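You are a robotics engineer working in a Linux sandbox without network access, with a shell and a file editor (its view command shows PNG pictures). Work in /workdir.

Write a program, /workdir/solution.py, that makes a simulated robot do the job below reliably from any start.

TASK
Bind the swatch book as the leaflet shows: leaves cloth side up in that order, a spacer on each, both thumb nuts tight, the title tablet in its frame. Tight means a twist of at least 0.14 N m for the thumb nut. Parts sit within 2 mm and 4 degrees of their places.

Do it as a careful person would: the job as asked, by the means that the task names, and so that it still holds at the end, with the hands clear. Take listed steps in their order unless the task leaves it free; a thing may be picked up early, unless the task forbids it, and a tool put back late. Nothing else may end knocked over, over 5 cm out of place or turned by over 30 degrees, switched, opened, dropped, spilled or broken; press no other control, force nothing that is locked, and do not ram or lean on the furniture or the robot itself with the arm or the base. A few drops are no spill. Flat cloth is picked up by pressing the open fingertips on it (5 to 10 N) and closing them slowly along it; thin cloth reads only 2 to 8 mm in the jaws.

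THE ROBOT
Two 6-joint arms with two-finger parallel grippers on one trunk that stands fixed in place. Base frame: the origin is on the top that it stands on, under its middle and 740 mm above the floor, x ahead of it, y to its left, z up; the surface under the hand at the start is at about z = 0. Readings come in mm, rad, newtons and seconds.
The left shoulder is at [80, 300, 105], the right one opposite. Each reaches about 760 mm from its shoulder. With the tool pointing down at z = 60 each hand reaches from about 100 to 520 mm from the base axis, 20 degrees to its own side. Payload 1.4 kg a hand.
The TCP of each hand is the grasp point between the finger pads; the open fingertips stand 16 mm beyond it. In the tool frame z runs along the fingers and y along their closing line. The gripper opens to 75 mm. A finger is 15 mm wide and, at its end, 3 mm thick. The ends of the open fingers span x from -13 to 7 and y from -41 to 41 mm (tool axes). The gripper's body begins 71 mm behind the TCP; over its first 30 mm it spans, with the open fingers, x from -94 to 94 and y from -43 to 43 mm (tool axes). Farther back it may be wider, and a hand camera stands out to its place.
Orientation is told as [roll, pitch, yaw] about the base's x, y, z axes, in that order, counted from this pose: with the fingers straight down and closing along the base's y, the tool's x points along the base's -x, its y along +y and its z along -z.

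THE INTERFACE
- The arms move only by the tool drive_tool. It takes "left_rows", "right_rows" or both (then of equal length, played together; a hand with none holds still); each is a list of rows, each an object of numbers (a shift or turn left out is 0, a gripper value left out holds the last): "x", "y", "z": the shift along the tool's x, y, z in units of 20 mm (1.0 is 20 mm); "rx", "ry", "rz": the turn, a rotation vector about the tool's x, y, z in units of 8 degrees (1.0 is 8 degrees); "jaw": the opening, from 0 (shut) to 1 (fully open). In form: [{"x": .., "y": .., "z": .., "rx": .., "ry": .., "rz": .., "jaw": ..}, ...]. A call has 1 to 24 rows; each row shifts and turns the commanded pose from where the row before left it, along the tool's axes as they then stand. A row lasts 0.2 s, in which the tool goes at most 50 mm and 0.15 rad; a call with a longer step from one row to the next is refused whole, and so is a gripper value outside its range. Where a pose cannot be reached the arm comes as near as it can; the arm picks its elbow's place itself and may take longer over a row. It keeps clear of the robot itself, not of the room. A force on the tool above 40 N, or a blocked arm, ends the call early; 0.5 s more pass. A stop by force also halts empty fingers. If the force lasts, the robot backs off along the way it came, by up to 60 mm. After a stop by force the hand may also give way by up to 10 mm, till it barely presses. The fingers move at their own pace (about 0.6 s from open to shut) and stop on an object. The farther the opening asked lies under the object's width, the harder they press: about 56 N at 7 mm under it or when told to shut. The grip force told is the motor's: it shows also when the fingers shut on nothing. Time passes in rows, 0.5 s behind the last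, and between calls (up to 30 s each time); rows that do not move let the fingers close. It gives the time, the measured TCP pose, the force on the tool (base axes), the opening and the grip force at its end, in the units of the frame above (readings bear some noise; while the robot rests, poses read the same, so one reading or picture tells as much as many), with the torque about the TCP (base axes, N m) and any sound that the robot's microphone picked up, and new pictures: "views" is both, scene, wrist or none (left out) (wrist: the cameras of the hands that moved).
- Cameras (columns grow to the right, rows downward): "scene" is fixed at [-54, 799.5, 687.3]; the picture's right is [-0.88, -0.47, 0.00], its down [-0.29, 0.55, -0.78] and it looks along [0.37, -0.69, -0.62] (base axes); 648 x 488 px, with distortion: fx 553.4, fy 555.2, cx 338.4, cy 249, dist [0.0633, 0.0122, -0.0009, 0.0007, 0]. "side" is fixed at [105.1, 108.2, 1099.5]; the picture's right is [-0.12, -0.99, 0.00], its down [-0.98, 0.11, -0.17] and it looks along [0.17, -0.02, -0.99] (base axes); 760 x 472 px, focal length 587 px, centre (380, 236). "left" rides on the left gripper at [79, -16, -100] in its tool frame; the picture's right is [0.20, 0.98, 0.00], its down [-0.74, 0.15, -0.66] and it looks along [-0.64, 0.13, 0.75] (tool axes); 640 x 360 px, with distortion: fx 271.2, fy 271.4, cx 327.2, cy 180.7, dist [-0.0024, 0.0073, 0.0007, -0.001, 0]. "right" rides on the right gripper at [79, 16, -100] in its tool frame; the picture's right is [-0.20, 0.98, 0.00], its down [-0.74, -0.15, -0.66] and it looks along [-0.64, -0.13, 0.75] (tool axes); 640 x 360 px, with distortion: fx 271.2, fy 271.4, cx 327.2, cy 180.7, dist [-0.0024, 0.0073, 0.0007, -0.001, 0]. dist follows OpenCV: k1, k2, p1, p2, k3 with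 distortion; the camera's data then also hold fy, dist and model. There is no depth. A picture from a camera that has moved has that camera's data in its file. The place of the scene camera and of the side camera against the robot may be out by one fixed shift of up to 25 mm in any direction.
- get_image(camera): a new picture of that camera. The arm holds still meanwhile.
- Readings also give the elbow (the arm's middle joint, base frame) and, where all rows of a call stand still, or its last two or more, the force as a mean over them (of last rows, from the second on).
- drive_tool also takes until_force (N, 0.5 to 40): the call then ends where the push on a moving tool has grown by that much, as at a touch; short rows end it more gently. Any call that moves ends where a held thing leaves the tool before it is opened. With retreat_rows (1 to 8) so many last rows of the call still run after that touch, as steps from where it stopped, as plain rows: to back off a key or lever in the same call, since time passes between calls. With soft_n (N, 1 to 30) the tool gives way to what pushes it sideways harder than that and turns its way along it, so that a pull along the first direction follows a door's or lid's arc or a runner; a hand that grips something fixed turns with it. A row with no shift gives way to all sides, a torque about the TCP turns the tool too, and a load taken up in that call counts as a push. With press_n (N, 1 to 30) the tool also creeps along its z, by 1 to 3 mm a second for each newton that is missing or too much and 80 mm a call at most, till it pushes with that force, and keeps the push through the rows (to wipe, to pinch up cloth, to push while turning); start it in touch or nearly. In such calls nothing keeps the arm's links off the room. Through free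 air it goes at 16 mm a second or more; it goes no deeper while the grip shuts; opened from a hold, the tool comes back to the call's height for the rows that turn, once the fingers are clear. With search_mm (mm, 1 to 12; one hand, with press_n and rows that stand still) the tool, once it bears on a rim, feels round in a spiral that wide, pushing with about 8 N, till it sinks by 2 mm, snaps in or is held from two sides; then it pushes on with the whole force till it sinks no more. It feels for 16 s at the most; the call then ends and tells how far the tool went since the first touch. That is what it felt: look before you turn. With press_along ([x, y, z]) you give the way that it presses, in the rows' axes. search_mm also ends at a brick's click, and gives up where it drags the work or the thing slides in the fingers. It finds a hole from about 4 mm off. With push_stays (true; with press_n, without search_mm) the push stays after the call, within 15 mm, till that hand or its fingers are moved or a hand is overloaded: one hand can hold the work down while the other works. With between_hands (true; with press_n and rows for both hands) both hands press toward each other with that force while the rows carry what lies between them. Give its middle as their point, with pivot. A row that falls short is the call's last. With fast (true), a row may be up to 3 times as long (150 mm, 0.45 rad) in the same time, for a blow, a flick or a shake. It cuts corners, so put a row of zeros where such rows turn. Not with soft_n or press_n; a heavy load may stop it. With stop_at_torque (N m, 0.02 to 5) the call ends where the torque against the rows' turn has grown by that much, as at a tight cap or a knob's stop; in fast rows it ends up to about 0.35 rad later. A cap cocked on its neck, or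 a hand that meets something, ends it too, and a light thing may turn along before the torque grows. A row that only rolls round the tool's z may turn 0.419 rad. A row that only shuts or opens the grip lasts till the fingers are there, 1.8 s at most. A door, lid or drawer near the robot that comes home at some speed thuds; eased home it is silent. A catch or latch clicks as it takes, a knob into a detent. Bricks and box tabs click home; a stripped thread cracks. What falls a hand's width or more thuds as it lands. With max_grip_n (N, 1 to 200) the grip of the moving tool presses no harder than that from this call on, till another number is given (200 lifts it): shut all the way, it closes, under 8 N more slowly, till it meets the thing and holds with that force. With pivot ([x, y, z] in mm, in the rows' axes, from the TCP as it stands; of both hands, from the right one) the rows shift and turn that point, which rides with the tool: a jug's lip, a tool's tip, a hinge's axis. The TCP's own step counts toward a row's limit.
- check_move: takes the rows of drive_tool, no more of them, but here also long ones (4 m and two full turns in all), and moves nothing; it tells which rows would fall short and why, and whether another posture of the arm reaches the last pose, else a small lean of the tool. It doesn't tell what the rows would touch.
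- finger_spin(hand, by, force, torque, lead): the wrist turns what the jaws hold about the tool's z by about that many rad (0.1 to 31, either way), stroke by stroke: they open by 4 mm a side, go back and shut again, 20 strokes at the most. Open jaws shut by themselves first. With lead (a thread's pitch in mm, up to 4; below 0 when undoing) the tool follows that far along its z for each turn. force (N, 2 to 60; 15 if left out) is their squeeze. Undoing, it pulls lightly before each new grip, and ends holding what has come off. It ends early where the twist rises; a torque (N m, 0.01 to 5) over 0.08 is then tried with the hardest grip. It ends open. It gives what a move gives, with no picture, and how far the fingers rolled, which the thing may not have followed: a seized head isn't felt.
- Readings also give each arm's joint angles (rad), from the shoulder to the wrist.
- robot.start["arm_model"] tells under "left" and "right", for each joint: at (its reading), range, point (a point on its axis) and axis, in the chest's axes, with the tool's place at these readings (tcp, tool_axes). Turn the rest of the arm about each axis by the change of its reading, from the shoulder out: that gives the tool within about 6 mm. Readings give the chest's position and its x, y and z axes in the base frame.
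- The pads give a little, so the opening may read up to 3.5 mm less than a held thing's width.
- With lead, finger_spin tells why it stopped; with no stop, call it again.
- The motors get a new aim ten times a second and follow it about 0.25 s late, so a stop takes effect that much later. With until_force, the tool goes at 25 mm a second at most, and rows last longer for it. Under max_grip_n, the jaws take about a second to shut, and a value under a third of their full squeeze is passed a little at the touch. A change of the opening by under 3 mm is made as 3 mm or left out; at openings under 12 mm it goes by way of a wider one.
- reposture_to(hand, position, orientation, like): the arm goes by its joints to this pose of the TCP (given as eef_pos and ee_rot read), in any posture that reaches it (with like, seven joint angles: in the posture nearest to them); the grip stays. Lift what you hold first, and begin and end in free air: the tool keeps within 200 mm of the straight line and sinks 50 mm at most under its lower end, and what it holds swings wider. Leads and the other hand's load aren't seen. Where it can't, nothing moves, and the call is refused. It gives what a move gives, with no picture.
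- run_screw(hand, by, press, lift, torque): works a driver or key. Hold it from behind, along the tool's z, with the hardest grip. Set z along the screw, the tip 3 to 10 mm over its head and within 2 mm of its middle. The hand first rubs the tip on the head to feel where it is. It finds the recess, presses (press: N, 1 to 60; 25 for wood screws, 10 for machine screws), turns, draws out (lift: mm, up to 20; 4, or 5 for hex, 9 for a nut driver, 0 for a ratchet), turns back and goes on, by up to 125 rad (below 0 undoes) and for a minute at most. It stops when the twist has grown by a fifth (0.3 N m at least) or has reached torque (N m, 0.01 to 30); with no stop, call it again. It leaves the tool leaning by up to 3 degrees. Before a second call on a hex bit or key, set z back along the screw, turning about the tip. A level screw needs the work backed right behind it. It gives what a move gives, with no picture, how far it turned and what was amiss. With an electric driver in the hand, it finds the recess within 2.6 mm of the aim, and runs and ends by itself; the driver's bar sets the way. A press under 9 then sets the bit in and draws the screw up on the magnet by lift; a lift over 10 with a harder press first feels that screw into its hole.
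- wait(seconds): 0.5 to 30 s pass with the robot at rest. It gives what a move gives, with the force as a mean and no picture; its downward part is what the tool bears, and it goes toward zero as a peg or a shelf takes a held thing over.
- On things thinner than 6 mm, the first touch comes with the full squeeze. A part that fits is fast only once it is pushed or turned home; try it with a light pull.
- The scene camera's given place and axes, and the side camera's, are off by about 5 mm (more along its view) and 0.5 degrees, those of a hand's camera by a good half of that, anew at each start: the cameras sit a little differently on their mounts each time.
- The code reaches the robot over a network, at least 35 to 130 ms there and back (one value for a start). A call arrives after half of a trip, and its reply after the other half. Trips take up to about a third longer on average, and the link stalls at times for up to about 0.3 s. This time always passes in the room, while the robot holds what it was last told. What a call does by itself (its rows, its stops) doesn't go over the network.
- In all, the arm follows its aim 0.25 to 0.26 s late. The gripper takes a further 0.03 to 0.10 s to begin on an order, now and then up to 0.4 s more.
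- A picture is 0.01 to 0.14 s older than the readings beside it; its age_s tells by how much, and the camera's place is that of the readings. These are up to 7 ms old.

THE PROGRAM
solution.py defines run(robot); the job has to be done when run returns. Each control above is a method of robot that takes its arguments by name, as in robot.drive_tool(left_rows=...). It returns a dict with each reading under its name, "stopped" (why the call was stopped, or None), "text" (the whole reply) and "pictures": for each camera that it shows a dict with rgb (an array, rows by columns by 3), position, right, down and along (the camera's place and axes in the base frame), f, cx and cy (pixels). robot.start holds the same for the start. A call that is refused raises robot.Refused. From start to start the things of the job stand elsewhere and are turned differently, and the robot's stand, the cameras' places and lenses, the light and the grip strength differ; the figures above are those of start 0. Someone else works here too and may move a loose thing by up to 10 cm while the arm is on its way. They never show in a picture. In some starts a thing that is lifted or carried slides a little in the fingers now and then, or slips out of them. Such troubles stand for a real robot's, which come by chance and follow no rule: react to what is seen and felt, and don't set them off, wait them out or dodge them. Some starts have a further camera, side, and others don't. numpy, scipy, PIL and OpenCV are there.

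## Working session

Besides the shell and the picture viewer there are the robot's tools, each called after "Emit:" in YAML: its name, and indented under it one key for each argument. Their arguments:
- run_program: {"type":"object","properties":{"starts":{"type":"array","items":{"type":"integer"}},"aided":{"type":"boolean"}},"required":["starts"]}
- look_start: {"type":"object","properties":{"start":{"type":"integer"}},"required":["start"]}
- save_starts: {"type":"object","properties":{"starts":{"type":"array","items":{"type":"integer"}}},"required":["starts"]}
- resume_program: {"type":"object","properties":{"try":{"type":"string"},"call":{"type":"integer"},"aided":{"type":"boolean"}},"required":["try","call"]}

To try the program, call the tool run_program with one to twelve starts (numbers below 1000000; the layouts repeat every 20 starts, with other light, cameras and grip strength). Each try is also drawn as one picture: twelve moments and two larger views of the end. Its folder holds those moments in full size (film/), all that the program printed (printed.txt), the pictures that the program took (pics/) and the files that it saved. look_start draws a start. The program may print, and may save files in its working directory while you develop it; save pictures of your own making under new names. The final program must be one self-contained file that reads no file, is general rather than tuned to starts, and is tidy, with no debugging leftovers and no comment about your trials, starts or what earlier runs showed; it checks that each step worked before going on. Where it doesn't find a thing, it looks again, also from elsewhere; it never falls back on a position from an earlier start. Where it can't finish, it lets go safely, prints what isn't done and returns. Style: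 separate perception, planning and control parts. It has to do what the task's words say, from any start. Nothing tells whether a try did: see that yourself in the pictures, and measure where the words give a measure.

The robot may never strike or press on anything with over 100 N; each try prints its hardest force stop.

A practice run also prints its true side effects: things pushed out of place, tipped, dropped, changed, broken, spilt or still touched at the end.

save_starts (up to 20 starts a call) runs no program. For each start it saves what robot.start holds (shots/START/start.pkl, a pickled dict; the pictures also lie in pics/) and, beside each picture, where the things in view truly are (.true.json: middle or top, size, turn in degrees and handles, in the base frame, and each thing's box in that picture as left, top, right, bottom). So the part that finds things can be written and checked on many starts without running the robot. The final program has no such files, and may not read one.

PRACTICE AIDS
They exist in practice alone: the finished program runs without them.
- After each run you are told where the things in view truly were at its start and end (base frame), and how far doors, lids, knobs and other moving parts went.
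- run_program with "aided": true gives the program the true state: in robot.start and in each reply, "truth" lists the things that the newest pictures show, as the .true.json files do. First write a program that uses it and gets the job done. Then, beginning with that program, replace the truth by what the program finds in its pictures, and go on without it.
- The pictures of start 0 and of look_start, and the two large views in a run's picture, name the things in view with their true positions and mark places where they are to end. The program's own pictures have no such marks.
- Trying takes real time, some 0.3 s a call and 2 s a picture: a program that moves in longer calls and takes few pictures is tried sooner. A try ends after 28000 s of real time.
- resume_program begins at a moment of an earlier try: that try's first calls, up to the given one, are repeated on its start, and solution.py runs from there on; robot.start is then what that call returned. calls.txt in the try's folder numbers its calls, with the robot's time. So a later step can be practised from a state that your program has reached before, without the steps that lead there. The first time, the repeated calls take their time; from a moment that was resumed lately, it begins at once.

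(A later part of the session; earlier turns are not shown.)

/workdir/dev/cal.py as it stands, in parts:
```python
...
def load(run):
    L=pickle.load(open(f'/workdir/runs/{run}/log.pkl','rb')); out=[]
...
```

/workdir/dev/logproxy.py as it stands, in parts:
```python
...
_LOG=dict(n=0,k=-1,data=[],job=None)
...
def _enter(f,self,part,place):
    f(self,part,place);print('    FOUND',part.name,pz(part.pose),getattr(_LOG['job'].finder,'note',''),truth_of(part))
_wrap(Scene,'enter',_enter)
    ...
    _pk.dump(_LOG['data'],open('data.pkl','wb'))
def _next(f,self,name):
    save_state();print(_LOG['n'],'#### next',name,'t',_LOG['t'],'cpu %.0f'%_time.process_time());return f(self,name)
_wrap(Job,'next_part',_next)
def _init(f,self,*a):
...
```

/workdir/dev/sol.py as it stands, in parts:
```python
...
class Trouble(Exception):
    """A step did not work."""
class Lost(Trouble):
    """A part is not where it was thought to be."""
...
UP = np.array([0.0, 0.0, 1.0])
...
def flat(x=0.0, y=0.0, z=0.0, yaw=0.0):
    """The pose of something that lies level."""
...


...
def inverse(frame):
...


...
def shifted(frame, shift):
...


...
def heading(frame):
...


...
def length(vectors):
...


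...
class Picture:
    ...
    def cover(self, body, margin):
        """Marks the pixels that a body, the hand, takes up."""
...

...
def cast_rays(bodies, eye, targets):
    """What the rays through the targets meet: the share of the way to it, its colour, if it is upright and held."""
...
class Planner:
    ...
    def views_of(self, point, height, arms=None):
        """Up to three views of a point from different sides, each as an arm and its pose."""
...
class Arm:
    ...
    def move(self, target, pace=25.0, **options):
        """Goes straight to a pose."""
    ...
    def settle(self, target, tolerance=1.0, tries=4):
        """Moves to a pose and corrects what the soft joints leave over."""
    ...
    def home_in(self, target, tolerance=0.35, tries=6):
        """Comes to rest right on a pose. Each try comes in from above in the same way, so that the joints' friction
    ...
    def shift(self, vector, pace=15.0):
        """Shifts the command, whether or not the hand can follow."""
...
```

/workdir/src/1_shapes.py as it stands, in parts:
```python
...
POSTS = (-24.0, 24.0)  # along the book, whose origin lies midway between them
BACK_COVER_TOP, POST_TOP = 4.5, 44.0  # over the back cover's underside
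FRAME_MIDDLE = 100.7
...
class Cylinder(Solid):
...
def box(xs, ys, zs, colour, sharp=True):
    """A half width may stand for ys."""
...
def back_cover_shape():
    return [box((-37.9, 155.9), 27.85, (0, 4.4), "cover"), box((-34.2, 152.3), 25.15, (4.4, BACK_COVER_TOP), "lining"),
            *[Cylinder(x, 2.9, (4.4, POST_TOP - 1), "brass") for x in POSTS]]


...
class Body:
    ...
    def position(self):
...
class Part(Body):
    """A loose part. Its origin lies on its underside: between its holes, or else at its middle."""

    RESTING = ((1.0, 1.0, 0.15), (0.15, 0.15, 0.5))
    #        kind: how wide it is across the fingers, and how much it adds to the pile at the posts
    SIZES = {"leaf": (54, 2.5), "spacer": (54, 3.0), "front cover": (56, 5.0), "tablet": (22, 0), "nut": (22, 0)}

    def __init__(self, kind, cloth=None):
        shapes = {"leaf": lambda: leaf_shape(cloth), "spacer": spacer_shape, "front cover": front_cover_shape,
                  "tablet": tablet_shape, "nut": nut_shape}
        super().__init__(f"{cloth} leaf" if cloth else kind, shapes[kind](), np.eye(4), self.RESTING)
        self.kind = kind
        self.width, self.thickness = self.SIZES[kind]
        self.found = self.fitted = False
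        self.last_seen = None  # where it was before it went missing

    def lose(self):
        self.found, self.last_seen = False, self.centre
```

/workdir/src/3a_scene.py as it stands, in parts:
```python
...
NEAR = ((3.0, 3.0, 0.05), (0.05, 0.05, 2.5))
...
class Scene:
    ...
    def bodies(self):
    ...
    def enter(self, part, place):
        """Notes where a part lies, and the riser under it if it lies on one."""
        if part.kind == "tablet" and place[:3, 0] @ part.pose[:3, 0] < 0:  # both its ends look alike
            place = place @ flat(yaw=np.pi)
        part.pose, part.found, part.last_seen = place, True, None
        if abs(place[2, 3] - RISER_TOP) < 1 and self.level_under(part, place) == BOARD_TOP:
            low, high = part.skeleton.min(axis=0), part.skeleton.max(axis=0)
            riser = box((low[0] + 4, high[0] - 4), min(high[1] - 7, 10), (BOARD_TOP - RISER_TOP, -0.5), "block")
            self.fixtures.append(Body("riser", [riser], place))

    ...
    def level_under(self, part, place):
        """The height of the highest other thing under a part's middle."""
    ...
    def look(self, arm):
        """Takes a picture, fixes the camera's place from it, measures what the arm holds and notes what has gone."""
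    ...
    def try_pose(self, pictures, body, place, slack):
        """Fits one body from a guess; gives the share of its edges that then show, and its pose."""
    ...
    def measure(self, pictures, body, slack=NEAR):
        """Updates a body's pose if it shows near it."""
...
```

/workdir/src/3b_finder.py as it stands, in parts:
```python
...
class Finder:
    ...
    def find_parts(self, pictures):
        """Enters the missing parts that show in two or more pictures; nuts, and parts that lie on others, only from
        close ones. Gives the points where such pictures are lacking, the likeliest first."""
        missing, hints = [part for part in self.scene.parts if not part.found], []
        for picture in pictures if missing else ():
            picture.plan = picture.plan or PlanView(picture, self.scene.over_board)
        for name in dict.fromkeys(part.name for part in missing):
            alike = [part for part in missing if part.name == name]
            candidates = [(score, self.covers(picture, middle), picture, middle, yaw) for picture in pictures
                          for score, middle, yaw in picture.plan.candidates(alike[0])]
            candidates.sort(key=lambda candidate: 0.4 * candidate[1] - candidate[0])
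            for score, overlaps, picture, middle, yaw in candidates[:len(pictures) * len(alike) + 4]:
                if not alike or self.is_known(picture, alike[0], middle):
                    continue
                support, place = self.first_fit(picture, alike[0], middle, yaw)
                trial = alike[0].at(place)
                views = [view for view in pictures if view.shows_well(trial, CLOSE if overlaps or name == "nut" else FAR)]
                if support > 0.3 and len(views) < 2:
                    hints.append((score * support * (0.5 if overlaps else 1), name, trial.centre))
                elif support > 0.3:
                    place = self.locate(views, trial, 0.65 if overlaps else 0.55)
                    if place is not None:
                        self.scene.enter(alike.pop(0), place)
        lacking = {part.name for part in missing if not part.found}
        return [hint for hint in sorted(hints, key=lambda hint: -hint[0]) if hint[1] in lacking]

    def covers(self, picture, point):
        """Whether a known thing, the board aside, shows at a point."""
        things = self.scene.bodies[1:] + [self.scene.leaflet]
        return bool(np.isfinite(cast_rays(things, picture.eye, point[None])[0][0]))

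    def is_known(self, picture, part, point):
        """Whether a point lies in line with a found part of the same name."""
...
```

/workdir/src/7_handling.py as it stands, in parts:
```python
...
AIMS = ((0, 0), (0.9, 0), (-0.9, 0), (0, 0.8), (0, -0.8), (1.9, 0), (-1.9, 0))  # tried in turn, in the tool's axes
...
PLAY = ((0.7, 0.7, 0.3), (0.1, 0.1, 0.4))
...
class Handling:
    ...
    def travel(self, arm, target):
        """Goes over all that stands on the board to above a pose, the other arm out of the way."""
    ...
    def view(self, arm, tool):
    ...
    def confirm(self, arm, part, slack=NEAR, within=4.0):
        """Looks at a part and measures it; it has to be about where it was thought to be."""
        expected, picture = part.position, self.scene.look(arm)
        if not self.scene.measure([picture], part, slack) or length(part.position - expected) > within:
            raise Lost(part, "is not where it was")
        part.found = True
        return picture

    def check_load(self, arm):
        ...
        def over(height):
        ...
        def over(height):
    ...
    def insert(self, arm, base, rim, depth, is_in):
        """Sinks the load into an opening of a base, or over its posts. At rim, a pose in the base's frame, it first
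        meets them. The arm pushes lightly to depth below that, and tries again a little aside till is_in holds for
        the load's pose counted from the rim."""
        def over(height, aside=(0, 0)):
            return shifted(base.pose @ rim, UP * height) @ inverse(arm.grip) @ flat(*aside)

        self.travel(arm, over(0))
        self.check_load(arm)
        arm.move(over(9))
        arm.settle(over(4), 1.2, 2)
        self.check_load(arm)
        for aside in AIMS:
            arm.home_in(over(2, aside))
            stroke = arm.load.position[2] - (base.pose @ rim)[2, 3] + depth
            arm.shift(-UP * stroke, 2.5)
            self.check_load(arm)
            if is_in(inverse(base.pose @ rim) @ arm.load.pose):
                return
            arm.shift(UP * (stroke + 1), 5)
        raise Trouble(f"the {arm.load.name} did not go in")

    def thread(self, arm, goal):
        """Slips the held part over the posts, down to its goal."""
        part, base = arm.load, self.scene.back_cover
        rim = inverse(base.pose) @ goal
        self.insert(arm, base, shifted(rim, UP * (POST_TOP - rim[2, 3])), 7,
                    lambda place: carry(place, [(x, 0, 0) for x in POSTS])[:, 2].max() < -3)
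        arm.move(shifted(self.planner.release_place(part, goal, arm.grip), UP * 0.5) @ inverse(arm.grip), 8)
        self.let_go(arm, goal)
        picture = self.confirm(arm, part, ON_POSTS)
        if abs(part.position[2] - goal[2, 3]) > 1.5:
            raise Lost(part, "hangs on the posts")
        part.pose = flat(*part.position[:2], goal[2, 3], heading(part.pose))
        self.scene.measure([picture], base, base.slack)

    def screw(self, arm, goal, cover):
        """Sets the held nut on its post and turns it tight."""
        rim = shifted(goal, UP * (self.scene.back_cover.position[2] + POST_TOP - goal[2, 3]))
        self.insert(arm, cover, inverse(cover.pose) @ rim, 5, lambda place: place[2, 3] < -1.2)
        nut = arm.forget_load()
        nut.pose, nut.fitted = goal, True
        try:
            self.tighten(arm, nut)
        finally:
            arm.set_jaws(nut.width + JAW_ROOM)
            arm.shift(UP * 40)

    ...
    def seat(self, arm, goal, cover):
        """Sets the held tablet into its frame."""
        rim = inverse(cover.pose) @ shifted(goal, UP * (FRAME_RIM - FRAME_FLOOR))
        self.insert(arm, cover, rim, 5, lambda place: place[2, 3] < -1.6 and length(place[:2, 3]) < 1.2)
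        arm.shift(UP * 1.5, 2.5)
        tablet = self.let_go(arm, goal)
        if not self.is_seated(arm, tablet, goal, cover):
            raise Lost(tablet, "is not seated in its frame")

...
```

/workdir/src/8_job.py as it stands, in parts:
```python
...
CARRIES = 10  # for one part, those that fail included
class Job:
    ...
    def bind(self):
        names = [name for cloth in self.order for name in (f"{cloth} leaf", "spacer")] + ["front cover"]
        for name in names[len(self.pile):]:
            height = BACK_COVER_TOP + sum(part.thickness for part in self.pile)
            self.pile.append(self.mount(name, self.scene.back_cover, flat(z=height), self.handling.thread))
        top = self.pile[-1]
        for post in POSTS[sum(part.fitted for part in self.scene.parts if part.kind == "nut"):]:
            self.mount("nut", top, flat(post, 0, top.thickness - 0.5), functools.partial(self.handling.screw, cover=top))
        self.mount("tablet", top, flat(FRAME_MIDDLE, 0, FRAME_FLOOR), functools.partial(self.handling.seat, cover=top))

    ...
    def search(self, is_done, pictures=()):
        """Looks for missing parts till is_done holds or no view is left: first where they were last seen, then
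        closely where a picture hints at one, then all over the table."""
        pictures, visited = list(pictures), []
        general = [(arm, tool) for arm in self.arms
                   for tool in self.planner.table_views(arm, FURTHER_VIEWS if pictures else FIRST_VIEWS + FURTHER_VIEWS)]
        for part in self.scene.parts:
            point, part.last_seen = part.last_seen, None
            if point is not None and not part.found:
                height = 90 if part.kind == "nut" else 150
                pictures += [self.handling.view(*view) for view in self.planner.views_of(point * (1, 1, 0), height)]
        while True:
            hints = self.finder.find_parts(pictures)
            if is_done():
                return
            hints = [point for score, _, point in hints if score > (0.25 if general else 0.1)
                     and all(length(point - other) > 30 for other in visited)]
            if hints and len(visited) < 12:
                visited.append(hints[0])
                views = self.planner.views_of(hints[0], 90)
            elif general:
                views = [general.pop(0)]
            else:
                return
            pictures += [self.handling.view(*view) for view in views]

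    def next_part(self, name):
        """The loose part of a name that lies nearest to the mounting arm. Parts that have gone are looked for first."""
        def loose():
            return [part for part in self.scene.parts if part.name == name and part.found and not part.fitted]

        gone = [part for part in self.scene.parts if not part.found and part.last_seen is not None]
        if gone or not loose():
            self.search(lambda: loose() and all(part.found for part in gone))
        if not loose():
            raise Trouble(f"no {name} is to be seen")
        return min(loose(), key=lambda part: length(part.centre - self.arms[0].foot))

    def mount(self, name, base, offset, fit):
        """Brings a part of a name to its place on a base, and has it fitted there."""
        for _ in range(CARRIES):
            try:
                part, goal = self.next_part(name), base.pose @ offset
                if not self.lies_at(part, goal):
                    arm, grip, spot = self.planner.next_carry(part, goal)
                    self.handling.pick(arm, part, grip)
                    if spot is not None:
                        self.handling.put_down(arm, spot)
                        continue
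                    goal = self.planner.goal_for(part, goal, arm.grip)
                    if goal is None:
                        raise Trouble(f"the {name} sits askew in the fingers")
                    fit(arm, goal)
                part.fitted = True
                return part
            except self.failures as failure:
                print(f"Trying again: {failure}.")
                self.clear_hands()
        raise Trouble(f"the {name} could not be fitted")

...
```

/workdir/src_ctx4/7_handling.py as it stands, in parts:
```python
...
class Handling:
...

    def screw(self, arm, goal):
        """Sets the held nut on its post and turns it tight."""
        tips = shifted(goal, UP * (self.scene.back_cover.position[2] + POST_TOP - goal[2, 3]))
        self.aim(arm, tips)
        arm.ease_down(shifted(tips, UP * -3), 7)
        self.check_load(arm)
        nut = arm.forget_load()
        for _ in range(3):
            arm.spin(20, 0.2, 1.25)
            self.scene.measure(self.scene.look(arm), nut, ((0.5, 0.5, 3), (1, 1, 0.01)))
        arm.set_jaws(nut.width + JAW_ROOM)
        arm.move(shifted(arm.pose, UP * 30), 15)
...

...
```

```bash
cd /workdir && python - <<'EOF'
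def sub(f,a,b):
    s=open(f).read();assert s.count(a)==1,(f,a,s.count(a));open(f,'w').write(s.replace(a,b))
sub('src/1_shapes.py','BACK_COVER_TOP, POST_TOP = 4.5, 44.0','BACK_COVER_TOP, POST_TOP = 4.3, 44.0')
sub('src/1_shapes.py','''[box((-37.9, 155.9), 27.85, (0, 4.4), "cover"), box((-34.2, 152.3), 25.15, (4.4, BACK_COVER_TOP), "lining"),
            *[Cylinder(x, 2.9, (4.4, POST_TOP - 1), "brass") for x in POSTS]]''','''[box((-37.9, 155.9), 27.85, (0, 4.3), "cover"), box((-34.2, 152.3), 25.15, (4.3, 4.4), "lining"),
            *[Cylinder(x, 2.9, (4.3, POST_TOP - 1), "brass") for x in POSTS]]''')
sub('src/1_shapes.py','"leaf": (54, 2.5)','"leaf": (54, 2.4)')
sub('src/1_shapes.py','''        self.last_seen = None  # where it was before it went missing

    def lose(self):
        self.found, self.last_seen = False, self.centre''','''        self.gone = False  # it went missing from its pose, and has not been looked for yet
        self.support = self.slide = 0.0  # of its latest measurement

    def lose(self):
        self.found, self.gone = False, True''')
sub('src/3a_scene.py','part.pose, part.found, part.last_seen = place, True, None','part.pose, part.found, part.gone = place, True, False')
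sub('src/3b_finder.py','''                if not alike or self.is_known(picture, alike[0], middle):''','''                if not alike or self.is_known(picture, alike[0], middle) or self.is_printed(picture, middle):''')
sub('src/3b_finder.py','''        things = self.scene.bodies[1:] + [self.scene.leaflet]
        return bool(np.isfinite(cast_rays(things, picture.eye, point[None])[0][0]))
''','''        return bool(np.isfinite(cast_rays(self.scene.bodies[1:], picture.eye, point[None])[0][0]))

    def is_printed(self, picture, point):
        """Whether a point lies behind the leaflet, which shows pictures of the parts."""
        return cast_rays([self.scene.leaflet], picture.eye, point[None])[0][0] < 1.03

    def find_again(self, pictures, part):
        """Enters a part that has gone if it lies where it was, or right under there."""
        fallen = flat(*part.position[:2], self.scene.level_under(part, part.pose), heading(part.pose))
        for guess in (part.pose, fallen) if pictures and part.kind != "nut" else ():
            support, place = self.scene.try_pose(pictures, part, guess, NEAR)
            if support > 0.75:
                return self.scene.enter(part, place)
''')
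sub('src/7_handling.py','''        part.found = True
        return picture''','''        part.found, part.gone = True, False
        return picture''')
sub('src/7_handling.py','''        if abs(part.position[2] - goal[2, 3]) > 1.5:
            raise Lost(part, "hangs on the posts")''','''        if part.position[2] - goal[2, 3] > 1.8:
            raise Trouble(f"the {part.name} hangs on the posts")''')
sub('src/7_handling.py','''        self.travel(arm, over(0))
        self.check_load(arm)
        arm.move(over(9))
        arm.settle(over(4), 1.2, 2)
        self.check_load(arm)
        for aside in AIMS:
            arm.home_in(over(2, aside))
            stroke = arm.load.position[2] - (base.pose @ rim)[2, 3] + depth
            arm.shift(-UP * stroke, 2.5)
            self.check_load(arm)
''','''        def look():
            picture = self.check_load(arm)
            if arm.load.kind == "tablet":  # the front cover has some play on the posts
                self.scene.measure([picture], base, PLAY)

        self.travel(arm, over(0))
        look()
        arm.move(over(9))
        arm.settle(over(4), 1.2, 2)
        look()
        for aside in AIMS:
            arm.home_in(over(2.5, aside))
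            stroke = arm.load.position[2] - (base.pose @ rim)[2, 3] + depth
            arm.shift(-UP * stroke, 2.5)
            look()
''')
sub('src/7_handling.py','''self.insert(arm, cover, rim, 5, lambda place: place[2, 3] < -1.6 and length(place[:2, 3]) < 1.2)''','''self.insert(arm, cover, rim, 6, lambda place: place[2, 3] < -1.6 and length(place[:2, 3]) < 1.4)''')
sub('src/7_handling.py','''    def screw(self, arm, goal, cover):
        """Sets the held nut on its post and turns it tight."""
        rim = shifted(goal, UP * (self.scene.back_cover.position[2] + POST_TOP - goal[2, 3]))
        self.insert(arm, cover, inverse(cover.pose) @ rim, 5, lambda place: place[2, 3] < -1.2)''','''    def screw(self, arm, goal):
        """Sets the held nut on its post and turns it tight."""
        base = self.scene.back_cover
        rim = inverse(base.pose) @ goal
        self.insert(arm, base, shifted(rim, UP * (POST_TOP - rim[2, 3])), 5, lambda place: place[2, 3] < -1.2)''')
sub('src/8_job.py','''            self.mount("nut", top, flat(post, 0, top.thickness - 0.5), functools.partial(self.handling.screw, cover=top))''',
'''            height = BACK_COVER_TOP + sum(part.thickness for part in self.pile)
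            self.mount("nut", self.scene.back_cover, flat(post, 0, height), self.handling.screw)''')
sub('src/8_job.py','''            point, part.last_seen = part.last_seen, None
            if point is not None and not part.found:
                height = 90 if part.kind == "nut" else 150
                pictures += [self.handling.view(*view) for view in self.planner.views_of(point * (1, 1, 0), height)]
''','''            if part.gone:
                views = self.planner.views_of(part.centre * (1, 1, 0), 90 if part.kind == "nut" else 150)
                near = [self.handling.view(*view) for view in views]
                self.finder.find_again(near, part)
                pictures, part.gone = pictures + near, False
''')
sub('src/8_job.py','''    def next_part(self, name):
        """The loose part of a name that lies nearest to the mounting arm. Parts that have gone are looked for first."""''','''    def next_part(self, name, last):
        """The loose part of a name to go on with: the last one, or else the one nearest to the mounting arm. Parts that
        have gone are looked for first."""''')
sub('src/8_job.py','if not part.found and part.last_seen is not None]','if part.gone]')
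sub('src/8_job.py','''key=lambda part: length(part.centre - self.arms[0].foot))''','''key=lambda part: (part is not last, length(part.centre - self.arms[0].foot)))''')
sub('src/8_job.py','''        for _ in range(CARRIES):
            try:
                part, goal = self.next_part(name), base.pose @ offset''','''        part = None
        for _ in range(CARRIES):
            try:
                part, goal = self.next_part(name, part), base.pose @ offset''')
sub('dev/logproxy.py','''def _next(f,self,name):''','''def _next(f,self,name,*a):''')
sub('dev/logproxy.py','''return f(self,name)
''','''return f(self,name,*a)
''')
sub('dev/logproxy.py',"getattr(_LOG['job'].finder,'note','')","str(getattr(_LOG['job'].finder,'note','')).replace('np.float64','')")
EOF
grep -n "last_seen" src/*.py; python build.py dev/logproxy.py && python -c "import solution"
```

```text
(no output)
```

Emit:
run_program:
  starts: [3,10,12,14,5,7,9,11,26,37,58,2]
  aided: true

```text
start 3: the program ran to its end; ended at 1641 s after 843 calls; force stops 0; side effects: none; picture: runs/022_start3/film.png
truly, at the start (base frame, mm): red swatch leaf middle [410.0, -265.0, 17.0], turned 0.0 degrees; card spacer middle [255.0, 420.0, 16.0], turned -90.0 degrees; yellow swatch leaf middle [410.0, 255.0, 17.0], turned 0.0 degrees; card spacer middle [255.0, 310.0, 16.0], turned -90.0 degrees; green swatch leaf middle [410.0, -355.0, 17.0], turned 0.0 degrees; card spacer middle [255.0, 200.0, 16.0], turned -90.0 degrees; blue swatch leaf middle [410.0, 435.0, 17.0], turned 0.0 degrees; card spacer middle [255.0, -230.0, 16.0], turned -90.0 degrees; purple swatch leaf middle [410.0, 345.0, 17.0], turned 0.0 degrees; card spacer middle [255.0, -340.0, 16.0], turned -90.0 degrees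; front cover middle [412.0, -175.0, 18.0], turned 0.0 degrees; title tablet middle [455.0, 120.0, 17.0], turned -90.0 degrees; thumb nut middle [467.0, 192.0, 13.0], turned -56.0 degrees; thumb nut middle [562.0, -287.0, 7.0], turned -133.0 degrees; binding board middle [370.0, 40.0, 7.0], turned -90.0 degrees; back cover middle [330.0, 38.0, 28.0], turned -90.0 degrees
truly, at the end (base frame, mm): red swatch leaf middle [329.0, 41.0, 13.0], turned -90.0 degrees; card spacer middle [329.0, 97.0, 25.0], turned 90.0 degrees; yellow swatch leaf middle [330.0, 40.0, 18.0], turned -89.0 degrees; card spacer middle [329.0, 97.0, 14.0], turned 90.0 degrees; green swatch leaf middle [330.0, 40.0, 23.0], turned -90.0 degrees; card spacer middle [329.0, 97.0, 19.0], turned 90.0 degrees; card spacer middle [329.0, 97.0, 30.0], turned 90.0 degrees; purple swatch leaf middle [330.0, 40.0, 34.0], turned -90.0 degrees; card spacer middle [330.0, 97.0, 36.0], turned 90.0 degrees; front cover middle [369.0, -1.0, 37.0], turned 0.0 degrees; title tablet middle [455.0, 120.0, 17.0], turned -90.0 degrees; thumb nut middle [467.0, 192.0, 13.0], turned -56.0 degrees; thumb nut middle [562.0, -287.0, 7.0], turned -133.0 degrees; back cover middle [330.0, 38.0, 28.0], turned -90.0 degrees; binding board middle [370.0, 40.0, 7.0], turned -90.0 degrees
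Trying again: no front cover is to be seen.
Trying again: no front cover is to be seen.
Trying again: no front cover is to be seen.
Trying again: no front cover is to be seen.
Trying again: no front cover is to be seen.
Trying again: no front cover is to be seen.
Not done: the front cover could not be fitted. Still to be fitted: front cover, tablet, nut, nut.
END 843 t 1641.4 cpu 355

start 10: the program ran to its end; ended at 1288 s after 824 calls; force stops 0; side effects: none; picture: runs/022_start10/film.png
truly, at the start (base frame, mm): red swatch leaf middle [410.0, -265.0, 17.0], turned 0.0 degrees; card spacer middle [255.0, 420.0, 16.0], turned -90.0 degrees; yellow swatch leaf middle [410.0, 255.0, 17.0], turned 0.0 degrees; card spacer middle [255.0, 310.0, 16.0], turned -90.0 degrees; green swatch leaf middle [410.0, -355.0, 17.0], turned 0.0 degrees; card spacer middle [255.0, 200.0, 16.0], turned -90.0 degrees; blue swatch leaf middle [410.0, 435.0, 17.0], turned 0.0 degrees; card spacer middle [255.0, -230.0, 16.0], turned -90.0 degrees; purple swatch leaf middle [410.0, 345.0, 17.0], turned 0.0 degrees; card spacer middle [255.0, -340.0, 16.0], turned -90.0 degrees; front cover middle [412.0, -175.0, 18.0], turned 0.0 degrees; title tablet middle [455.0, 120.0, 17.0], turned -90.0 degrees; thumb nut middle [197.0, -131.0, 8.0], turned 89.0 degrees; thumb nut middle [360.0, 198.0, 13.0], turned -102.0 degrees; binding board middle [370.0, 40.0, 7.0], turned -90.0 degrees; back cover middle [330.0, 38.0, 28.0], turned -90.0 degrees
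truly, at the end (base frame, mm): red swatch leaf middle [331.0, 41.0, 13.0], turned -90.0 degrees; card spacer middle [330.0, 98.0, 25.0], turned 90.0 degrees; yellow swatch leaf middle [330.0, 41.0, 18.0], turned -91.0 degrees; card spacer middle [331.0, 98.0, 14.0], turned 89.0 degrees; green swatch leaf middle [330.0, 41.0, 24.0], turned -90.0 degrees; card spacer middle [331.0, 98.0, 19.0], turned 90.0 degrees; blue swatch leaf middle [330.0, 41.0, 29.0], turned -90.0 degrees; card spacer middle [331.0, 98.0, 30.0], turned 89.0 degrees; purple swatch leaf middle [330.0, 41.0, 35.0], turned -91.0 degrees; card spacer middle [330.0, 98.0, 36.0], turned 90.0 degrees; front cover middle [330.0, 39.0, 41.0], turned -91.0 degrees; title tablet middle [329.0, -3.0, 44.0], turned -90.0 degrees; thumb nut middle [331.0, 74.0, 49.0], turned -62.0 degrees; thumb nut middle [331.0, 122.0, 49.0], turned -164.0 degrees; back cover middle [330.0, 39.0, 28.0], turned -90.0 degrees; binding board middle [370.0, 40.0, 7.0], turned -90.0 degrees
END 824 t 1287.8 cpu 90

start 12: the program ran to its end; ended at 1455 s after 867 calls; force stops 0; side effects: none; picture: runs/022_start12/film.png
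truly, at the start (base frame, mm): red swatch leaf middle [410.0, -265.0, 17.0], turned 0.0 degrees; card spacer middle [255.0, 420.0, 16.0], turned -90.0 degrees; yellow swatch leaf middle [410.0, 255.0, 17.0], turned 0.0 degrees; card spacer middle [255.0, 310.0, 16.0], turned -90.0 degrees; green swatch leaf middle [410.0, -355.0, 17.0], turned 0.0 degrees; card spacer middle [255.0, 200.0, 16.0], turned -90.0 degrees; blue swatch leaf middle [410.0, 435.0, 17.0], turned 0.0 degrees; card spacer middle [255.0, -230.0, 16.0], turned -90.0 degrees; purple swatch leaf middle [410.0, 345.0, 17.0], turned 0.0 degrees; card spacer middle [255.0, -340.0, 16.0], turned -90.0 degrees; front cover middle [412.0, -175.0, 18.0], turned 0.0 degrees; title tablet middle [455.0, 120.0, 17.0], turned -90.0 degrees; thumb nut middle [193.0, 126.0, 11.0], turned -93.0 degrees; thumb nut middle [435.0, -17.0, 13.0], turned -152.0 degrees; binding board middle [370.0, 40.0, 7.0], turned -90.0 degrees; back cover middle [330.0, 38.0, 28.0], turned -90.0 degrees
truly, at the end (base frame, mm): red swatch leaf middle [330.0, 41.0, 13.0], turned -91.0 degrees; card spacer middle [331.0, 98.0, 25.0], turned 91.0 degrees; yellow swatch leaf middle [331.0, 41.0, 18.0], turned -90.0 degrees; card spacer middle [331.0, 98.0, 14.0], turned 90.0 degrees; green swatch leaf middle [332.0, 41.0, 24.0], turned -89.0 degrees; card spacer middle [331.0, 98.0, 19.0], turned 90.0 degrees; blue swatch leaf middle [332.0, 41.0, 29.0], turned -89.0 degrees; card spacer middle [331.0, 98.0, 30.0], turned 90.0 degrees; purple swatch leaf middle [331.0, 41.0, 35.0], turned -89.0 degrees; card spacer middle [331.0, 98.0, 36.0], turned 90.0 degrees; front cover middle [331.0, 39.0, 41.0], turned -90.0 degrees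; title tablet middle [455.0, 120.0, 17.0], turned -90.0 degrees; thumb nut middle [331.0, 122.0, 49.0], turned 13.0 degrees; thumb nut middle [355.0, 91.0, 49.0], turned 74.0 degrees; back cover middle [331.0, 39.0, 28.0], turned -90.0 degrees; binding board middle [370.0, 40.0, 7.0], turned -90.0 degrees
Trying again: the nut is not where it was.
Trying again: the nut is not where it was.
Trying again: the nut is not where it was.
Trying again: no nut is to be seen.
Trying again: no grip on the nut is within reach.
Trying again: no grip on the nut is within reach.
Not done: the nut could not be fitted. Still to be fitted: tablet, nut.
END 867 t 1455.2 cpu 210

start 14: the program ran to its end; ended at 1757 s after 1150 calls; force stops 0; side effects: sw title is still touched; picture: runs/022_start14/film.png
truly, at the start (base frame, mm): red swatch leaf middle [410.0, -315.0, 17.0], turned 0.0 degrees; card spacer middle [255.0, 370.0, 16.0], turned -90.0 degrees; yellow swatch leaf middle [410.0, 205.0, 17.0], turned 0.0 degrees; card spacer middle [255.0, 260.0, 16.0], turned -90.0 degrees; green swatch leaf middle [410.0, -405.0, 17.0], turned 0.0 degrees; card spacer middle [255.0, 150.0, 16.0], turned -90.0 degrees; blue swatch leaf middle [410.0, 385.0, 17.0], turned 0.0 degrees; card spacer middle [255.0, -280.0, 16.0], turned -90.0 degrees; purple swatch leaf middle [410.0, 295.0, 17.0], turned 0.0 degrees; card spacer middle [255.0, -390.0, 16.0], turned -90.0 degrees; front cover middle [412.0, -225.0, 18.0], turned 0.0 degrees; title tablet middle [455.0, 70.0, 17.0], turned -90.0 degrees; thumb nut middle [317.0, 135.0, 13.0], turned 92.0 degrees; thumb nut middle [505.0, 96.0, 13.0], turned 127.0 degrees; binding board middle [370.0, -10.0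, 7.0], turned -90.0 degrees; back cover middle [330.0, -12.0, 28.0], turned -90.0 degrees
truly, at the end (base frame, mm): red swatch leaf middle [330.0, -9.0, 13.0], turned -90.0 degrees; card spacer middle [330.0, 48.0, 19.0], turned 90.0 degrees; yellow swatch leaf middle [330.0, -9.0, 18.0], turned -90.0 degrees; card spacer middle [330.0, 48.0, 14.0], turned 90.0 degrees; green swatch leaf middle [330.0, -9.0, 24.0], turned -90.0 degrees; card spacer middle [331.0, 48.0, 25.0], turned -90.0 degrees; blue swatch leaf middle [330.0, -9.0, 29.0], turned -90.0 degrees; card spacer middle [330.0, 48.0, 30.0], turned 90.0 degrees; purple swatch leaf middle [330.0, -9.0, 35.0], turned -90.0 degrees; card spacer middle [330.0, 48.0, 36.0], turned 90.0 degrees; front cover middle [329.0, -11.0, 41.0], turned -91.0 degrees; title tablet middle [332.0, -56.0, 52.0], turned -90.0 degrees; thumb nut middle [331.0, 72.0, 49.0], turned 12.0 degrees; thumb nut middle [330.0, 24.0, 49.0], turned -30.0 degrees; back cover middle [330.0, -11.0, 28.0], turned -90.0 degrees; binding board middle [370.0, -9.0, 7.0], turned -90.0 degrees
Trying again: the left arm does not reach [317. -67.  88.].
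While clearing the left hand: the left arm does not reach [317. -67.  88.].
Trying again: the left arm does not reach [317. -67.  88.].
While clearing the left hand: the left arm does not reach [317. -67.  88.].
Not done: the tablet could not be fitted. Still to be fitted: tablet.
While clearing the left hand: the left arm does not reach [317. -67.  88.].
Traceback (most recent call last):
END 1150 t 1757.0 cpu 144

start 5: the program ran to its end; ended at 2555 s after 1682 calls; force stops 0; side effects: none; picture: runs/022_start5/film.png
truly, at the start (base frame, mm): red swatch leaf middle [410.0, -215.0, 17.0], turned 0.0 degrees; card spacer middle [255.0, 470.0, 16.0], turned -90.0 degrees; yellow swatch leaf middle [410.0, 305.0, 17.0], turned 0.0 degrees; card spacer middle [255.0, 360.0, 16.0], turned -90.0 degrees; green swatch leaf middle [410.0, -305.0, 17.0], turned 0.0 degrees; card spacer middle [255.0, 250.0, 16.0], turned -90.0 degrees; blue swatch leaf middle [410.0, 485.0, 17.0], turned 0.0 degrees; card spacer middle [255.0, -180.0, 16.0], turned -90.0 degrees; purple swatch leaf middle [410.0, 395.0, 17.0], turned 0.0 degrees; card spacer middle [255.0, -290.0, 16.0], turned -90.0 degrees; front cover middle [412.0, -125.0, 18.0], turned 0.0 degrees; title tablet middle [455.0, 170.0, 17.0], turned -90.0 degrees; thumb nut middle [297.0, -57.0, 13.0], turned 152.0 degrees; thumb nut middle [210.0, 134.0, 13.0], turned 125.0 degrees; binding board middle [370.0, 90.0, 7.0], turned -90.0 degrees; back cover middle [330.0, 88.0, 28.0], turned -90.0 degrees
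truly, at the end (base frame, mm): red swatch leaf middle [331.0, 91.0, 13.0], turned -89.0 degrees; card spacer middle [331.0, 147.0, 25.0], turned 90.0 degrees; yellow swatch leaf middle [331.0, 90.0, 18.0], turned -89.0 degrees; card spacer middle [330.0, 147.0, 19.0], turned 91.0 degrees; green swatch leaf middle [331.0, 90.0, 24.0], turned -90.0 degrees; card spacer middle [331.0, 148.0, 14.0], turned 91.0 degrees; blue swatch leaf middle [330.0, 90.0, 29.0], turned -90.0 degrees; card spacer middle [330.0, 147.0, 30.0], turned -90.0 degrees; purple swatch leaf middle [330.0, 90.0, 35.0], turned -90.0 degrees; card spacer middle [330.0, 147.0, 36.0], turned 90.0 degrees; front cover middle [330.0, 88.0, 41.0], turned -90.0 degrees; title tablet middle [224.0, 6.0, 9.0], turned -90.0 degrees; thumb nut middle [331.0, 123.0, 49.0], turned 21.0 degrees; thumb nut middle [331.0, 171.0, 49.0], turned -53.0 degrees; back cover middle [331.0, 88.0, 28.0], turned -90.0 degrees; binding board middle [370.0, 90.0, 7.0], turned -90.0 degrees
Trying again: the tablet did not go in.
Trying again: the tablet did not go in.
Trying again: the tablet did not go in.
Trying again: the tablet did not go in.
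Trying again: the tablet did not go in.
Trying again: the tablet did not go in.
Not done: the tablet could not be fitted. Still to be fitted: tablet.
END 1682 t 2554.8 cpu 176

start 7: the program ran to its end; ended at 2722 s after 1711 calls; force stops 0; side effects: none; picture: runs/022_start7/film.png
truly, at the start (base frame, mm): red swatch leaf middle [410.0, -265.0, 17.0], turned 0.0 degrees; card spacer middle [255.0, 420.0, 16.0], turned -90.0 degrees; yellow swatch leaf middle [410.0, 255.0, 17.0], turned 0.0 degrees; card spacer middle [255.0, 310.0, 16.0], turned -90.0 degrees; green swatch leaf middle [410.0, -355.0, 17.0], turned 0.0 degrees; card spacer middle [255.0, 200.0, 16.0], turned -90.0 degrees; blue swatch leaf middle [410.0, 435.0, 17.0], turned 0.0 degrees; card spacer middle [255.0, -230.0, 16.0], turned -90.0 degrees; purple swatch leaf middle [410.0, 345.0, 17.0], turned 0.0 degrees; card spacer middle [255.0, -340.0, 16.0], turned -90.0 degrees; front cover middle [412.0, -175.0, 18.0], turned 0.0 degrees; title tablet middle [455.0, 120.0, 17.0], turned -90.0 degrees; thumb nut middle [432.0, -48.0, 13.0], turned -41.0 degrees; thumb nut middle [227.0, 63.0, 13.0], turned -133.0 degrees; binding board middle [370.0, 40.0, 7.0], turned -90.0 degrees; back cover middle [330.0, 38.0, 28.0], turned -90.0 degrees
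truly, at the end (base frame, mm): red swatch leaf middle [331.0, 41.0, 13.0], turned -89.0 degrees; card spacer middle [330.0, 98.0, 25.0], turned 90.0 degrees; yellow swatch leaf middle [331.0, 41.0, 18.0], turned -90.0 degrees; card spacer middle [331.0, 98.0, 14.0], turned 91.0 degrees; green swatch leaf middle [331.0, 41.0, 24.0], turned -90.0 degrees; card spacer middle [331.0, 98.0, 19.0], turned 90.0 degrees; blue swatch leaf middle [331.0, 41.0, 29.0], turned -90.0 degrees; card spacer middle [330.0, 98.0, 30.0], turned 90.0 degrees; purple swatch leaf middle [330.0, 41.0, 35.0], turned -90.0 degrees; card spacer middle [330.0, 98.0, 36.0], turned 90.0 degrees; front cover middle [331.0, 39.0, 41.0], turned -90.0 degrees; title tablet middle [226.0, 2.0, 9.0], turned -90.0 degrees; thumb nut middle [331.0, 74.0, 49.0], turned 156.0 degrees; thumb nut middle [331.0, 122.0, 49.0], turned 159.0 degrees; back cover middle [331.0, 39.0, 28.0], turned -90.0 degrees; binding board middle [370.0, 40.0, 7.0], turned -90.0 degrees
Trying again: the tablet did not go in.
Trying again: the tablet did not go in.
Trying again: the tablet did not go in.
Trying again: the tablet did not go in.
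Trying again: the tablet did not go in.
Trying again: the tablet did not go in.
Not done: the tablet could not be fitted. Still to be fitted: tablet.
END 1711 t 2722.1 cpu 351

start 9: the program ran to its end; ended at 1264 s after 845 calls; force stops 0; side effects: none; picture: runs/022_start9/film.png
truly, at the start (base frame, mm): red swatch leaf middle [410.0, -265.0, 17.0], turned 0.0 degrees; card spacer middle [255.0, 420.0, 16.0], turned -90.0 degrees; yellow swatch leaf middle [410.0, 255.0, 17.0], turned 0.0 degrees; card spacer middle [255.0, 310.0, 16.0], turned -90.0 degrees; green swatch leaf middle [410.0, -355.0, 17.0], turned 0.0 degrees; card spacer middle [255.0, 200.0, 16.0], turned -90.0 degrees; blue swatch leaf middle [410.0, 435.0, 17.0], turned 0.0 degrees; card spacer middle [255.0, -230.0, 16.0], turned -90.0 degrees; purple swatch leaf middle [410.0, 345.0, 17.0], turned 0.0 degrees; card spacer middle [255.0, -340.0, 16.0], turned -90.0 degrees; front cover middle [412.0, -175.0, 18.0], turned 0.0 degrees; title tablet middle [455.0, 120.0, 17.0], turned -90.0 degrees; thumb nut middle [399.0, 41.0, 13.0], turned -128.0 degrees; thumb nut middle [408.0, -35.0, 13.0], turned 135.0 degrees; binding board middle [370.0, 40.0, 7.0], turned -90.0 degrees; back cover middle [330.0, 38.0, 28.0], turned -90.0 degrees
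truly, at the end (base frame, mm): red swatch leaf middle [327.0, 42.0, 13.0], turned -90.0 degrees; card spacer middle [328.0, 99.0, 25.0], turned 90.0 degrees; yellow swatch leaf middle [327.0, 42.0, 18.0], turned -91.0 degrees; card spacer middle [327.0, 99.0, 14.0], turned 89.0 degrees; green swatch leaf middle [327.0, 42.0, 24.0], turned -91.0 degrees; card spacer middle [327.0, 100.0, 19.0], turned 90.0 degrees; blue swatch leaf middle [327.0, 43.0, 29.0], turned -90.0 degrees; card spacer middle [327.0, 100.0, 30.0], turned 90.0 degrees; purple swatch leaf middle [326.0, 42.0, 35.0], turned -91.0 degrees; card spacer middle [327.0, 100.0, 36.0], turned 90.0 degrees; front cover middle [328.0, 41.0, 41.0], turned -90.0 degrees; title tablet middle [328.0, -1.0, 44.0], turned -90.0 degrees; thumb nut middle [327.0, 123.0, 49.0], turned 140.0 degrees; thumb nut middle [327.0, 75.0, 49.0], turned -61.0 degrees; back cover middle [327.0, 40.0, 28.0], turned -90.0 degrees; binding board middle [367.0, 42.0, 7.0], turned -90.0 degrees
Trying again: the red leaf slipped out of the fingers.
Trying again: the front cover is not where it was.
Trying again: the front cover slipped out of the fingers.
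END 845 t 1263.7 cpu 97

start 11: the program ran to its end; ended at 1943 s after 1077 calls; force stops 0; side effects: none; picture: runs/022_start11/film.png
truly, at the start (base frame, mm): red swatch leaf middle [410.0, -315.0, 17.0], turned 0.0 degrees; card spacer middle [255.0, 370.0, 16.0], turned -90.0 degrees; yellow swatch leaf middle [410.0, 205.0, 17.0], turned 0.0 degrees; card spacer middle [255.0, 260.0, 16.0], turned -90.0 degrees; green swatch leaf middle [410.0, -405.0, 17.0], turned 0.0 degrees; card spacer middle [255.0, 150.0, 16.0], turned -90.0 degrees; blue swatch leaf middle [410.0, 385.0, 17.0], turned 0.0 degrees; card spacer middle [255.0, -280.0, 16.0], turned -90.0 degrees; purple swatch leaf middle [410.0, 295.0, 17.0], turned 0.0 degrees; card spacer middle [255.0, -390.0, 16.0], turned -90.0 degrees; front cover middle [412.0, -225.0, 18.0], turned 0.0 degrees; title tablet middle [455.0, 70.0, 17.0], turned -90.0 degrees; thumb nut middle [361.0, -141.0, 13.0], turned -153.0 degrees; thumb nut middle [433.0, -1.0, 13.0], turned 73.0 degrees; binding board middle [370.0, -10.0, 7.0], turned -90.0 degrees; back cover middle [330.0, -12.0, 28.0], turned -90.0 degrees
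truly, at the end (base frame, mm): red swatch leaf middle [330.0, -10.0, 13.0], turned -90.0 degrees; card spacer middle [330.0, 47.0, 19.0], turned 90.0 degrees; yellow swatch leaf middle [330.0, -10.0, 18.0], turned -90.0 degrees; card spacer middle [331.0, 47.0, 14.0], turned 90.0 degrees; green swatch leaf middle [330.0, -10.0, 24.0], turned -90.0 degrees; card spacer middle [330.0, 47.0, 25.0], turned -90.0 degrees; blue swatch leaf middle [329.0, -10.0, 29.0], turned -91.0 degrees; card spacer middle [330.0, 47.0, 30.0], turned 89.0 degrees; purple swatch leaf middle [330.0, -10.0, 35.0], turned -90.0 degrees; card spacer middle [330.0, 47.0, 36.0], turned 90.0 degrees; front cover middle [329.0, -12.0, 41.0], turned -90.0 degrees; title tablet middle [225.0, 0.0, 9.0], turned 130.0 degrees; thumb nut middle [330.0, 23.0, 49.0], turned 121.0 degrees; thumb nut middle [330.0, 71.0, 49.0], turned 152.0 degrees; back cover middle [330.0, -12.0, 28.0], turned -90.0 degrees; binding board middle [370.0, -10.0, 7.0], turned -90.0 degrees
While clearing the left hand: there is no free spot for the tablet.
Trying again: the tablet is not where it was.
While clearing the left hand: there is no free spot for the tablet.
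Trying again: the tablet is not where it was.
While clearing the left hand: there is no free spot for the tablet.
Not done: the tablet could not be fitted. Still to be fitted: tablet.
While clearing the left hand: there is no free spot for the tablet.
END 1077 t 1943.4 cpu 1053

start 26: the program ran to its end; ended at 1097 s after 735 calls; force stops 0; side effects: none; picture: runs/022_start26/film.png
truly, at the start (base frame, mm): red swatch leaf middle [410.0, -265.0, 17.0], turned 0.0 degrees; card spacer middle [255.0, 420.0, 16.0], turned -90.0 degrees; yellow swatch leaf middle [410.0, 255.0, 17.0], turned 0.0 degrees; card spacer middle [255.0, 310.0, 16.0], turned -90.0 degrees; green swatch leaf middle [410.0, -355.0, 17.0], turned 0.0 degrees; card spacer middle [255.0, 200.0, 16.0], turned -90.0 degrees; blue swatch leaf middle [410.0, 435.0, 17.0], turned 0.0 degrees; card spacer middle [255.0, -230.0, 16.0], turned -90.0 degrees; purple swatch leaf middle [410.0, 345.0, 17.0], turned 0.0 degrees; card spacer middle [255.0, -340.0, 16.0], turned -90.0 degrees; front cover middle [412.0, -175.0, 18.0], turned 0.0 degrees; title tablet middle [455.0, 120.0, 17.0], turned -90.0 degrees; thumb nut middle [239.0, 44.0, 13.0], turned -89.0 degrees; thumb nut middle [442.0, 58.0, 13.0], turned -163.0 degrees; binding board middle [370.0, 40.0, 7.0], turned -90.0 degrees; back cover middle [330.0, 38.0, 28.0], turned -90.0 degrees
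truly, at the end (base frame, mm): red swatch leaf middle [330.0, 41.0, 13.0], turned -90.0 degrees; card spacer middle [330.0, 97.0, 25.0], turned 89.0 degrees; yellow swatch leaf middle [330.0, 40.0, 18.0], turned -91.0 degrees; card spacer middle [331.0, 97.0, 14.0], turned 90.0 degrees; green swatch leaf middle [330.0, 40.0, 24.0], turned -90.0 degrees; card spacer middle [331.0, 98.0, 19.0], turned 89.0 degrees; blue swatch leaf middle [330.0, 40.0, 29.0], turned -90.0 degrees; card spacer middle [331.0, 98.0, 30.0], turned 89.0 degrees; purple swatch leaf middle [330.0, 40.0, 35.0], turned -91.0 degrees; card spacer middle [331.0, 97.0, 36.0], turned 89.0 degrees; front cover middle [329.0, 39.0, 41.0], turned -91.0 degrees; title tablet middle [329.0, -3.0, 44.0], turned -91.0 degrees; thumb nut middle [331.0, 122.0, 49.0], turned -141.0 degrees; thumb nut middle [330.0, 74.0, 49.0], turned 98.0 degrees; back cover middle [330.0, 39.0, 28.0], turned -90.0 degrees; binding board middle [370.0, 40.0, 7.0], turned -90.0 degrees
END 735 t 1097.1 cpu 87

start 37: the program ran to its end; ended at 932 s after 602 calls; force stops 0; side effects: none; picture: runs/022_start37/film.png
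truly, at the start (base frame, mm): red swatch leaf middle [410.0, -265.0, 17.0], turned 0.0 degrees; card spacer middle [255.0, 420.0, 16.0], turned -90.0 degrees; yellow swatch leaf middle [410.0, 255.0, 17.0], turned 0.0 degrees; card spacer middle [255.0, 310.0, 16.0], turned -90.0 degrees; green swatch leaf middle [410.0, -355.0, 17.0], turned 0.0 degrees; card spacer middle [255.0, 200.0, 16.0], turned -90.0 degrees; blue swatch leaf middle [410.0, 435.0, 17.0], turned 0.0 degrees; card spacer middle [255.0, -230.0, 16.0], turned -90.0 degrees; purple swatch leaf middle [410.0, 345.0, 17.0], turned 0.0 degrees; card spacer middle [255.0, -340.0, 16.0], turned -90.0 degrees; front cover middle [412.0, -175.0, 18.0], turned 0.0 degrees; title tablet middle [455.0, 120.0, 17.0], turned -90.0 degrees; thumb nut middle [272.0, 125.0, 13.0], turned -130.0 degrees; thumb nut middle [226.0, -124.0, 13.0], turned -109.0 degrees; binding board middle [370.0, 40.0, 7.0], turned -90.0 degrees; back cover middle [330.0, 38.0, 28.0], turned -90.0 degrees
truly, at the end (base frame, mm): red swatch leaf middle [329.0, 40.0, 13.0], turned -90.0 degrees; card spacer middle [329.0, 97.0, 25.0], turned 90.0 degrees; yellow swatch leaf middle [330.0, 40.0, 18.0], turned -90.0 degrees; card spacer middle [329.0, 97.0, 14.0], turned 90.0 degrees; green swatch leaf middle [329.0, 40.0, 24.0], turned -90.0 degrees; card spacer middle [330.0, 97.0, 19.0], turned 90.0 degrees; blue swatch leaf middle [330.0, 40.0, 29.0], turned -90.0 degrees; card spacer middle [329.0, 97.0, 30.0], turned 90.0 degrees; purple swatch leaf middle [329.0, 39.0, 34.0], turned -90.0 degrees; card spacer middle [330.0, 97.0, 36.0], turned 90.0 degrees; front cover middle [427.0, -89.0, 11.0], turned 1.0 degrees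; title tablet middle [455.0, 120.0, 17.0], turned -90.0 degrees; thumb nut middle [272.0, 125.0, 13.0], turned -130.0 degrees; thumb nut middle [226.0, -124.0, 13.0], turned -109.0 degrees; back cover middle [329.0, 38.0, 28.0], turned -90.0 degrees; binding board middle [370.0, 40.0, 7.0], turned -90.0 degrees
Trying again: the front cover is not where it was.
Trying again: the front cover is not where it was.
Trying again: the front cover is not where it was.
Trying again: the front cover is not where it was.
Trying again: the front cover is not where it was.
Trying again: the front cover is not where it was.
Not done: the front cover could not be fitted. Still to be fitted: front cover, tablet, nut, nut.
END 602 t 932.0 cpu 92

start 58: the program ran to its end; ended at 1278 s after 836 calls; force stops 0; side effects: none; picture: runs/022_start58/film.png
truly, at the start (base frame, mm): red swatch leaf middle [410.0, -265.0, 17.0], turned 0.0 degrees; card spacer middle [255.0, 420.0, 16.0], turned -90.0 degrees; yellow swatch leaf middle [410.0, 255.0, 17.0], turned 0.0 degrees; card spacer middle [255.0, 310.0, 16.0], turned -90.0 degrees; green swatch leaf middle [410.0, -355.0, 17.0], turned 0.0 degrees; card spacer middle [255.0, 200.0, 16.0], turned -90.0 degrees; blue swatch leaf middle [410.0, 435.0, 17.0], turned 0.0 degrees; card spacer middle [255.0, -230.0, 16.0], turned -90.0 degrees; purple swatch leaf middle [410.0, 345.0, 17.0], turned 0.0 degrees; card spacer middle [255.0, -340.0, 16.0], turned -90.0 degrees; front cover middle [412.0, -175.0, 18.0], turned 0.0 degrees; title tablet middle [455.0, 120.0, 17.0], turned -90.0 degrees; thumb nut middle [453.0, -114.0, 13.0], turned -173.0 degrees; thumb nut middle [480.0, -38.0, 13.0],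 turned 86.0 degrees; binding board middle [370.0, 40.0, 7.0], turned -90.0 degrees; back cover middle [330.0, 38.0, 28.0], turned -90.0 degrees
truly, at the end (base frame, mm): red swatch leaf middle [330.0, 41.0, 13.0], turned -90.0 degrees; card spacer middle [330.0, 97.0, 25.0], turned 90.0 degrees; yellow swatch leaf middle [330.0, 41.0, 18.0], turned -90.0 degrees; card spacer middle [330.0, 98.0, 14.0], turned 89.0 degrees; green swatch leaf middle [330.0, 41.0, 24.0], turned -90.0 degrees; card spacer middle [330.0, 98.0, 19.0], turned 90.0 degrees; blue swatch leaf middle [329.0, 41.0, 29.0], turned -91.0 degrees; card spacer middle [330.0, 98.0, 30.0], turned 89.0 degrees; purple swatch leaf middle [329.0, 41.0, 35.0], turned -90.0 degrees; card spacer middle [330.0, 98.0, 36.0], turned 90.0 degrees; front cover middle [330.0, 38.0, 41.0], turned -90.0 degrees; title tablet middle [329.0, -3.0, 44.0], turned -90.0 degrees; thumb nut middle [330.0, 73.0, 49.0], turned 20.0 degrees; thumb nut middle [330.0, 121.0, 49.0], turned -68.0 degrees; back cover middle [329.0, 38.0, 28.0], turned -90.0 degrees; binding board middle [369.0, 41.0, 7.0], turned -90.0 degrees
END 836 t 1278.1 cpu 88

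start 2: the program ran to its end; ended at 2131 s after 1443 calls; force stops 0; side effects: none; picture: runs/022_start2/film.png
truly, at the start (base frame, mm): red swatch leaf middle [410.0, -215.0, 17.0], turned 0.0 degrees; card spacer middle [255.0, 470.0, 16.0], turned -90.0 degrees; yellow swatch leaf middle [410.0, 305.0, 17.0], turned 0.0 degrees; card spacer middle [255.0, 360.0, 16.0], turned -90.0 degrees; green swatch leaf middle [410.0, -305.0, 17.0], turned 0.0 degrees; card spacer middle [255.0, 250.0, 16.0], turned -90.0 degrees; blue swatch leaf middle [410.0, 485.0, 17.0], turned 0.0 degrees; card spacer middle [255.0, -180.0, 16.0], turned -90.0 degrees; purple swatch leaf middle [410.0, 395.0, 17.0], turned 0.0 degrees; card spacer middle [255.0, -290.0, 16.0], turned -90.0 degrees; front cover middle [412.0, -125.0, 18.0], turned 0.0 degrees; title tablet middle [455.0, 170.0, 17.0], turned -90.0 degrees; thumb nut middle [272.0, 45.0, 13.0], turned 175.0 degrees; thumb nut middle [239.0, -64.0, 13.0], turned -173.0 degrees; binding board middle [370.0, 90.0, 7.0], turned -90.0 degrees; back cover middle [330.0, 88.0, 28.0], turned -90.0 degrees
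truly, at the end (base frame, mm): red swatch leaf middle [330.0, 91.0, 13.0], turned -90.0 degrees; card spacer middle [331.0, 148.0, 25.0], turned 90.0 degrees; yellow swatch leaf middle [330.0, 91.0, 18.0], turned -90.0 degrees; card spacer middle [331.0, 148.0, 19.0], turned 90.0 degrees; green swatch leaf middle [330.0, 91.0, 24.0], turned -90.0 degrees; card spacer middle [330.0, 148.0, 14.0], turned 90.0 degrees; blue swatch leaf middle [330.0, 91.0, 29.0], turned -90.0 degrees; card spacer middle [331.0, 148.0, 30.0], turned -90.0 degrees; purple swatch leaf middle [330.0, 91.0, 35.0], turned -90.0 degrees; card spacer middle [330.0, 148.0, 36.0], turned 90.0 degrees; front cover middle [330.0, 89.0, 41.0], turned -90.0 degrees; title tablet middle [330.0, 47.0, 44.0], turned -90.0 degrees; thumb nut middle [331.0, 172.0, 49.0], turned -102.0 degrees; thumb nut middle [331.0, 124.0, 49.0], turned 17.0 degrees; back cover middle [331.0, 89.0, 28.0], turned -90.0 degrees; binding board middle [370.0, 90.0, 7.0], turned -90.0 degrees
Trying again: the tablet did not go in.
Trying again: the tablet did not go in.
Trying again: the tablet did not go in.
Trying again: the tablet did not go in.
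Trying again: the tablet did not go in.
Trying again: the tablet did not go in.
Trying again: the tablet did not go in.
END 1443 t 2131.0 cpu 147
```

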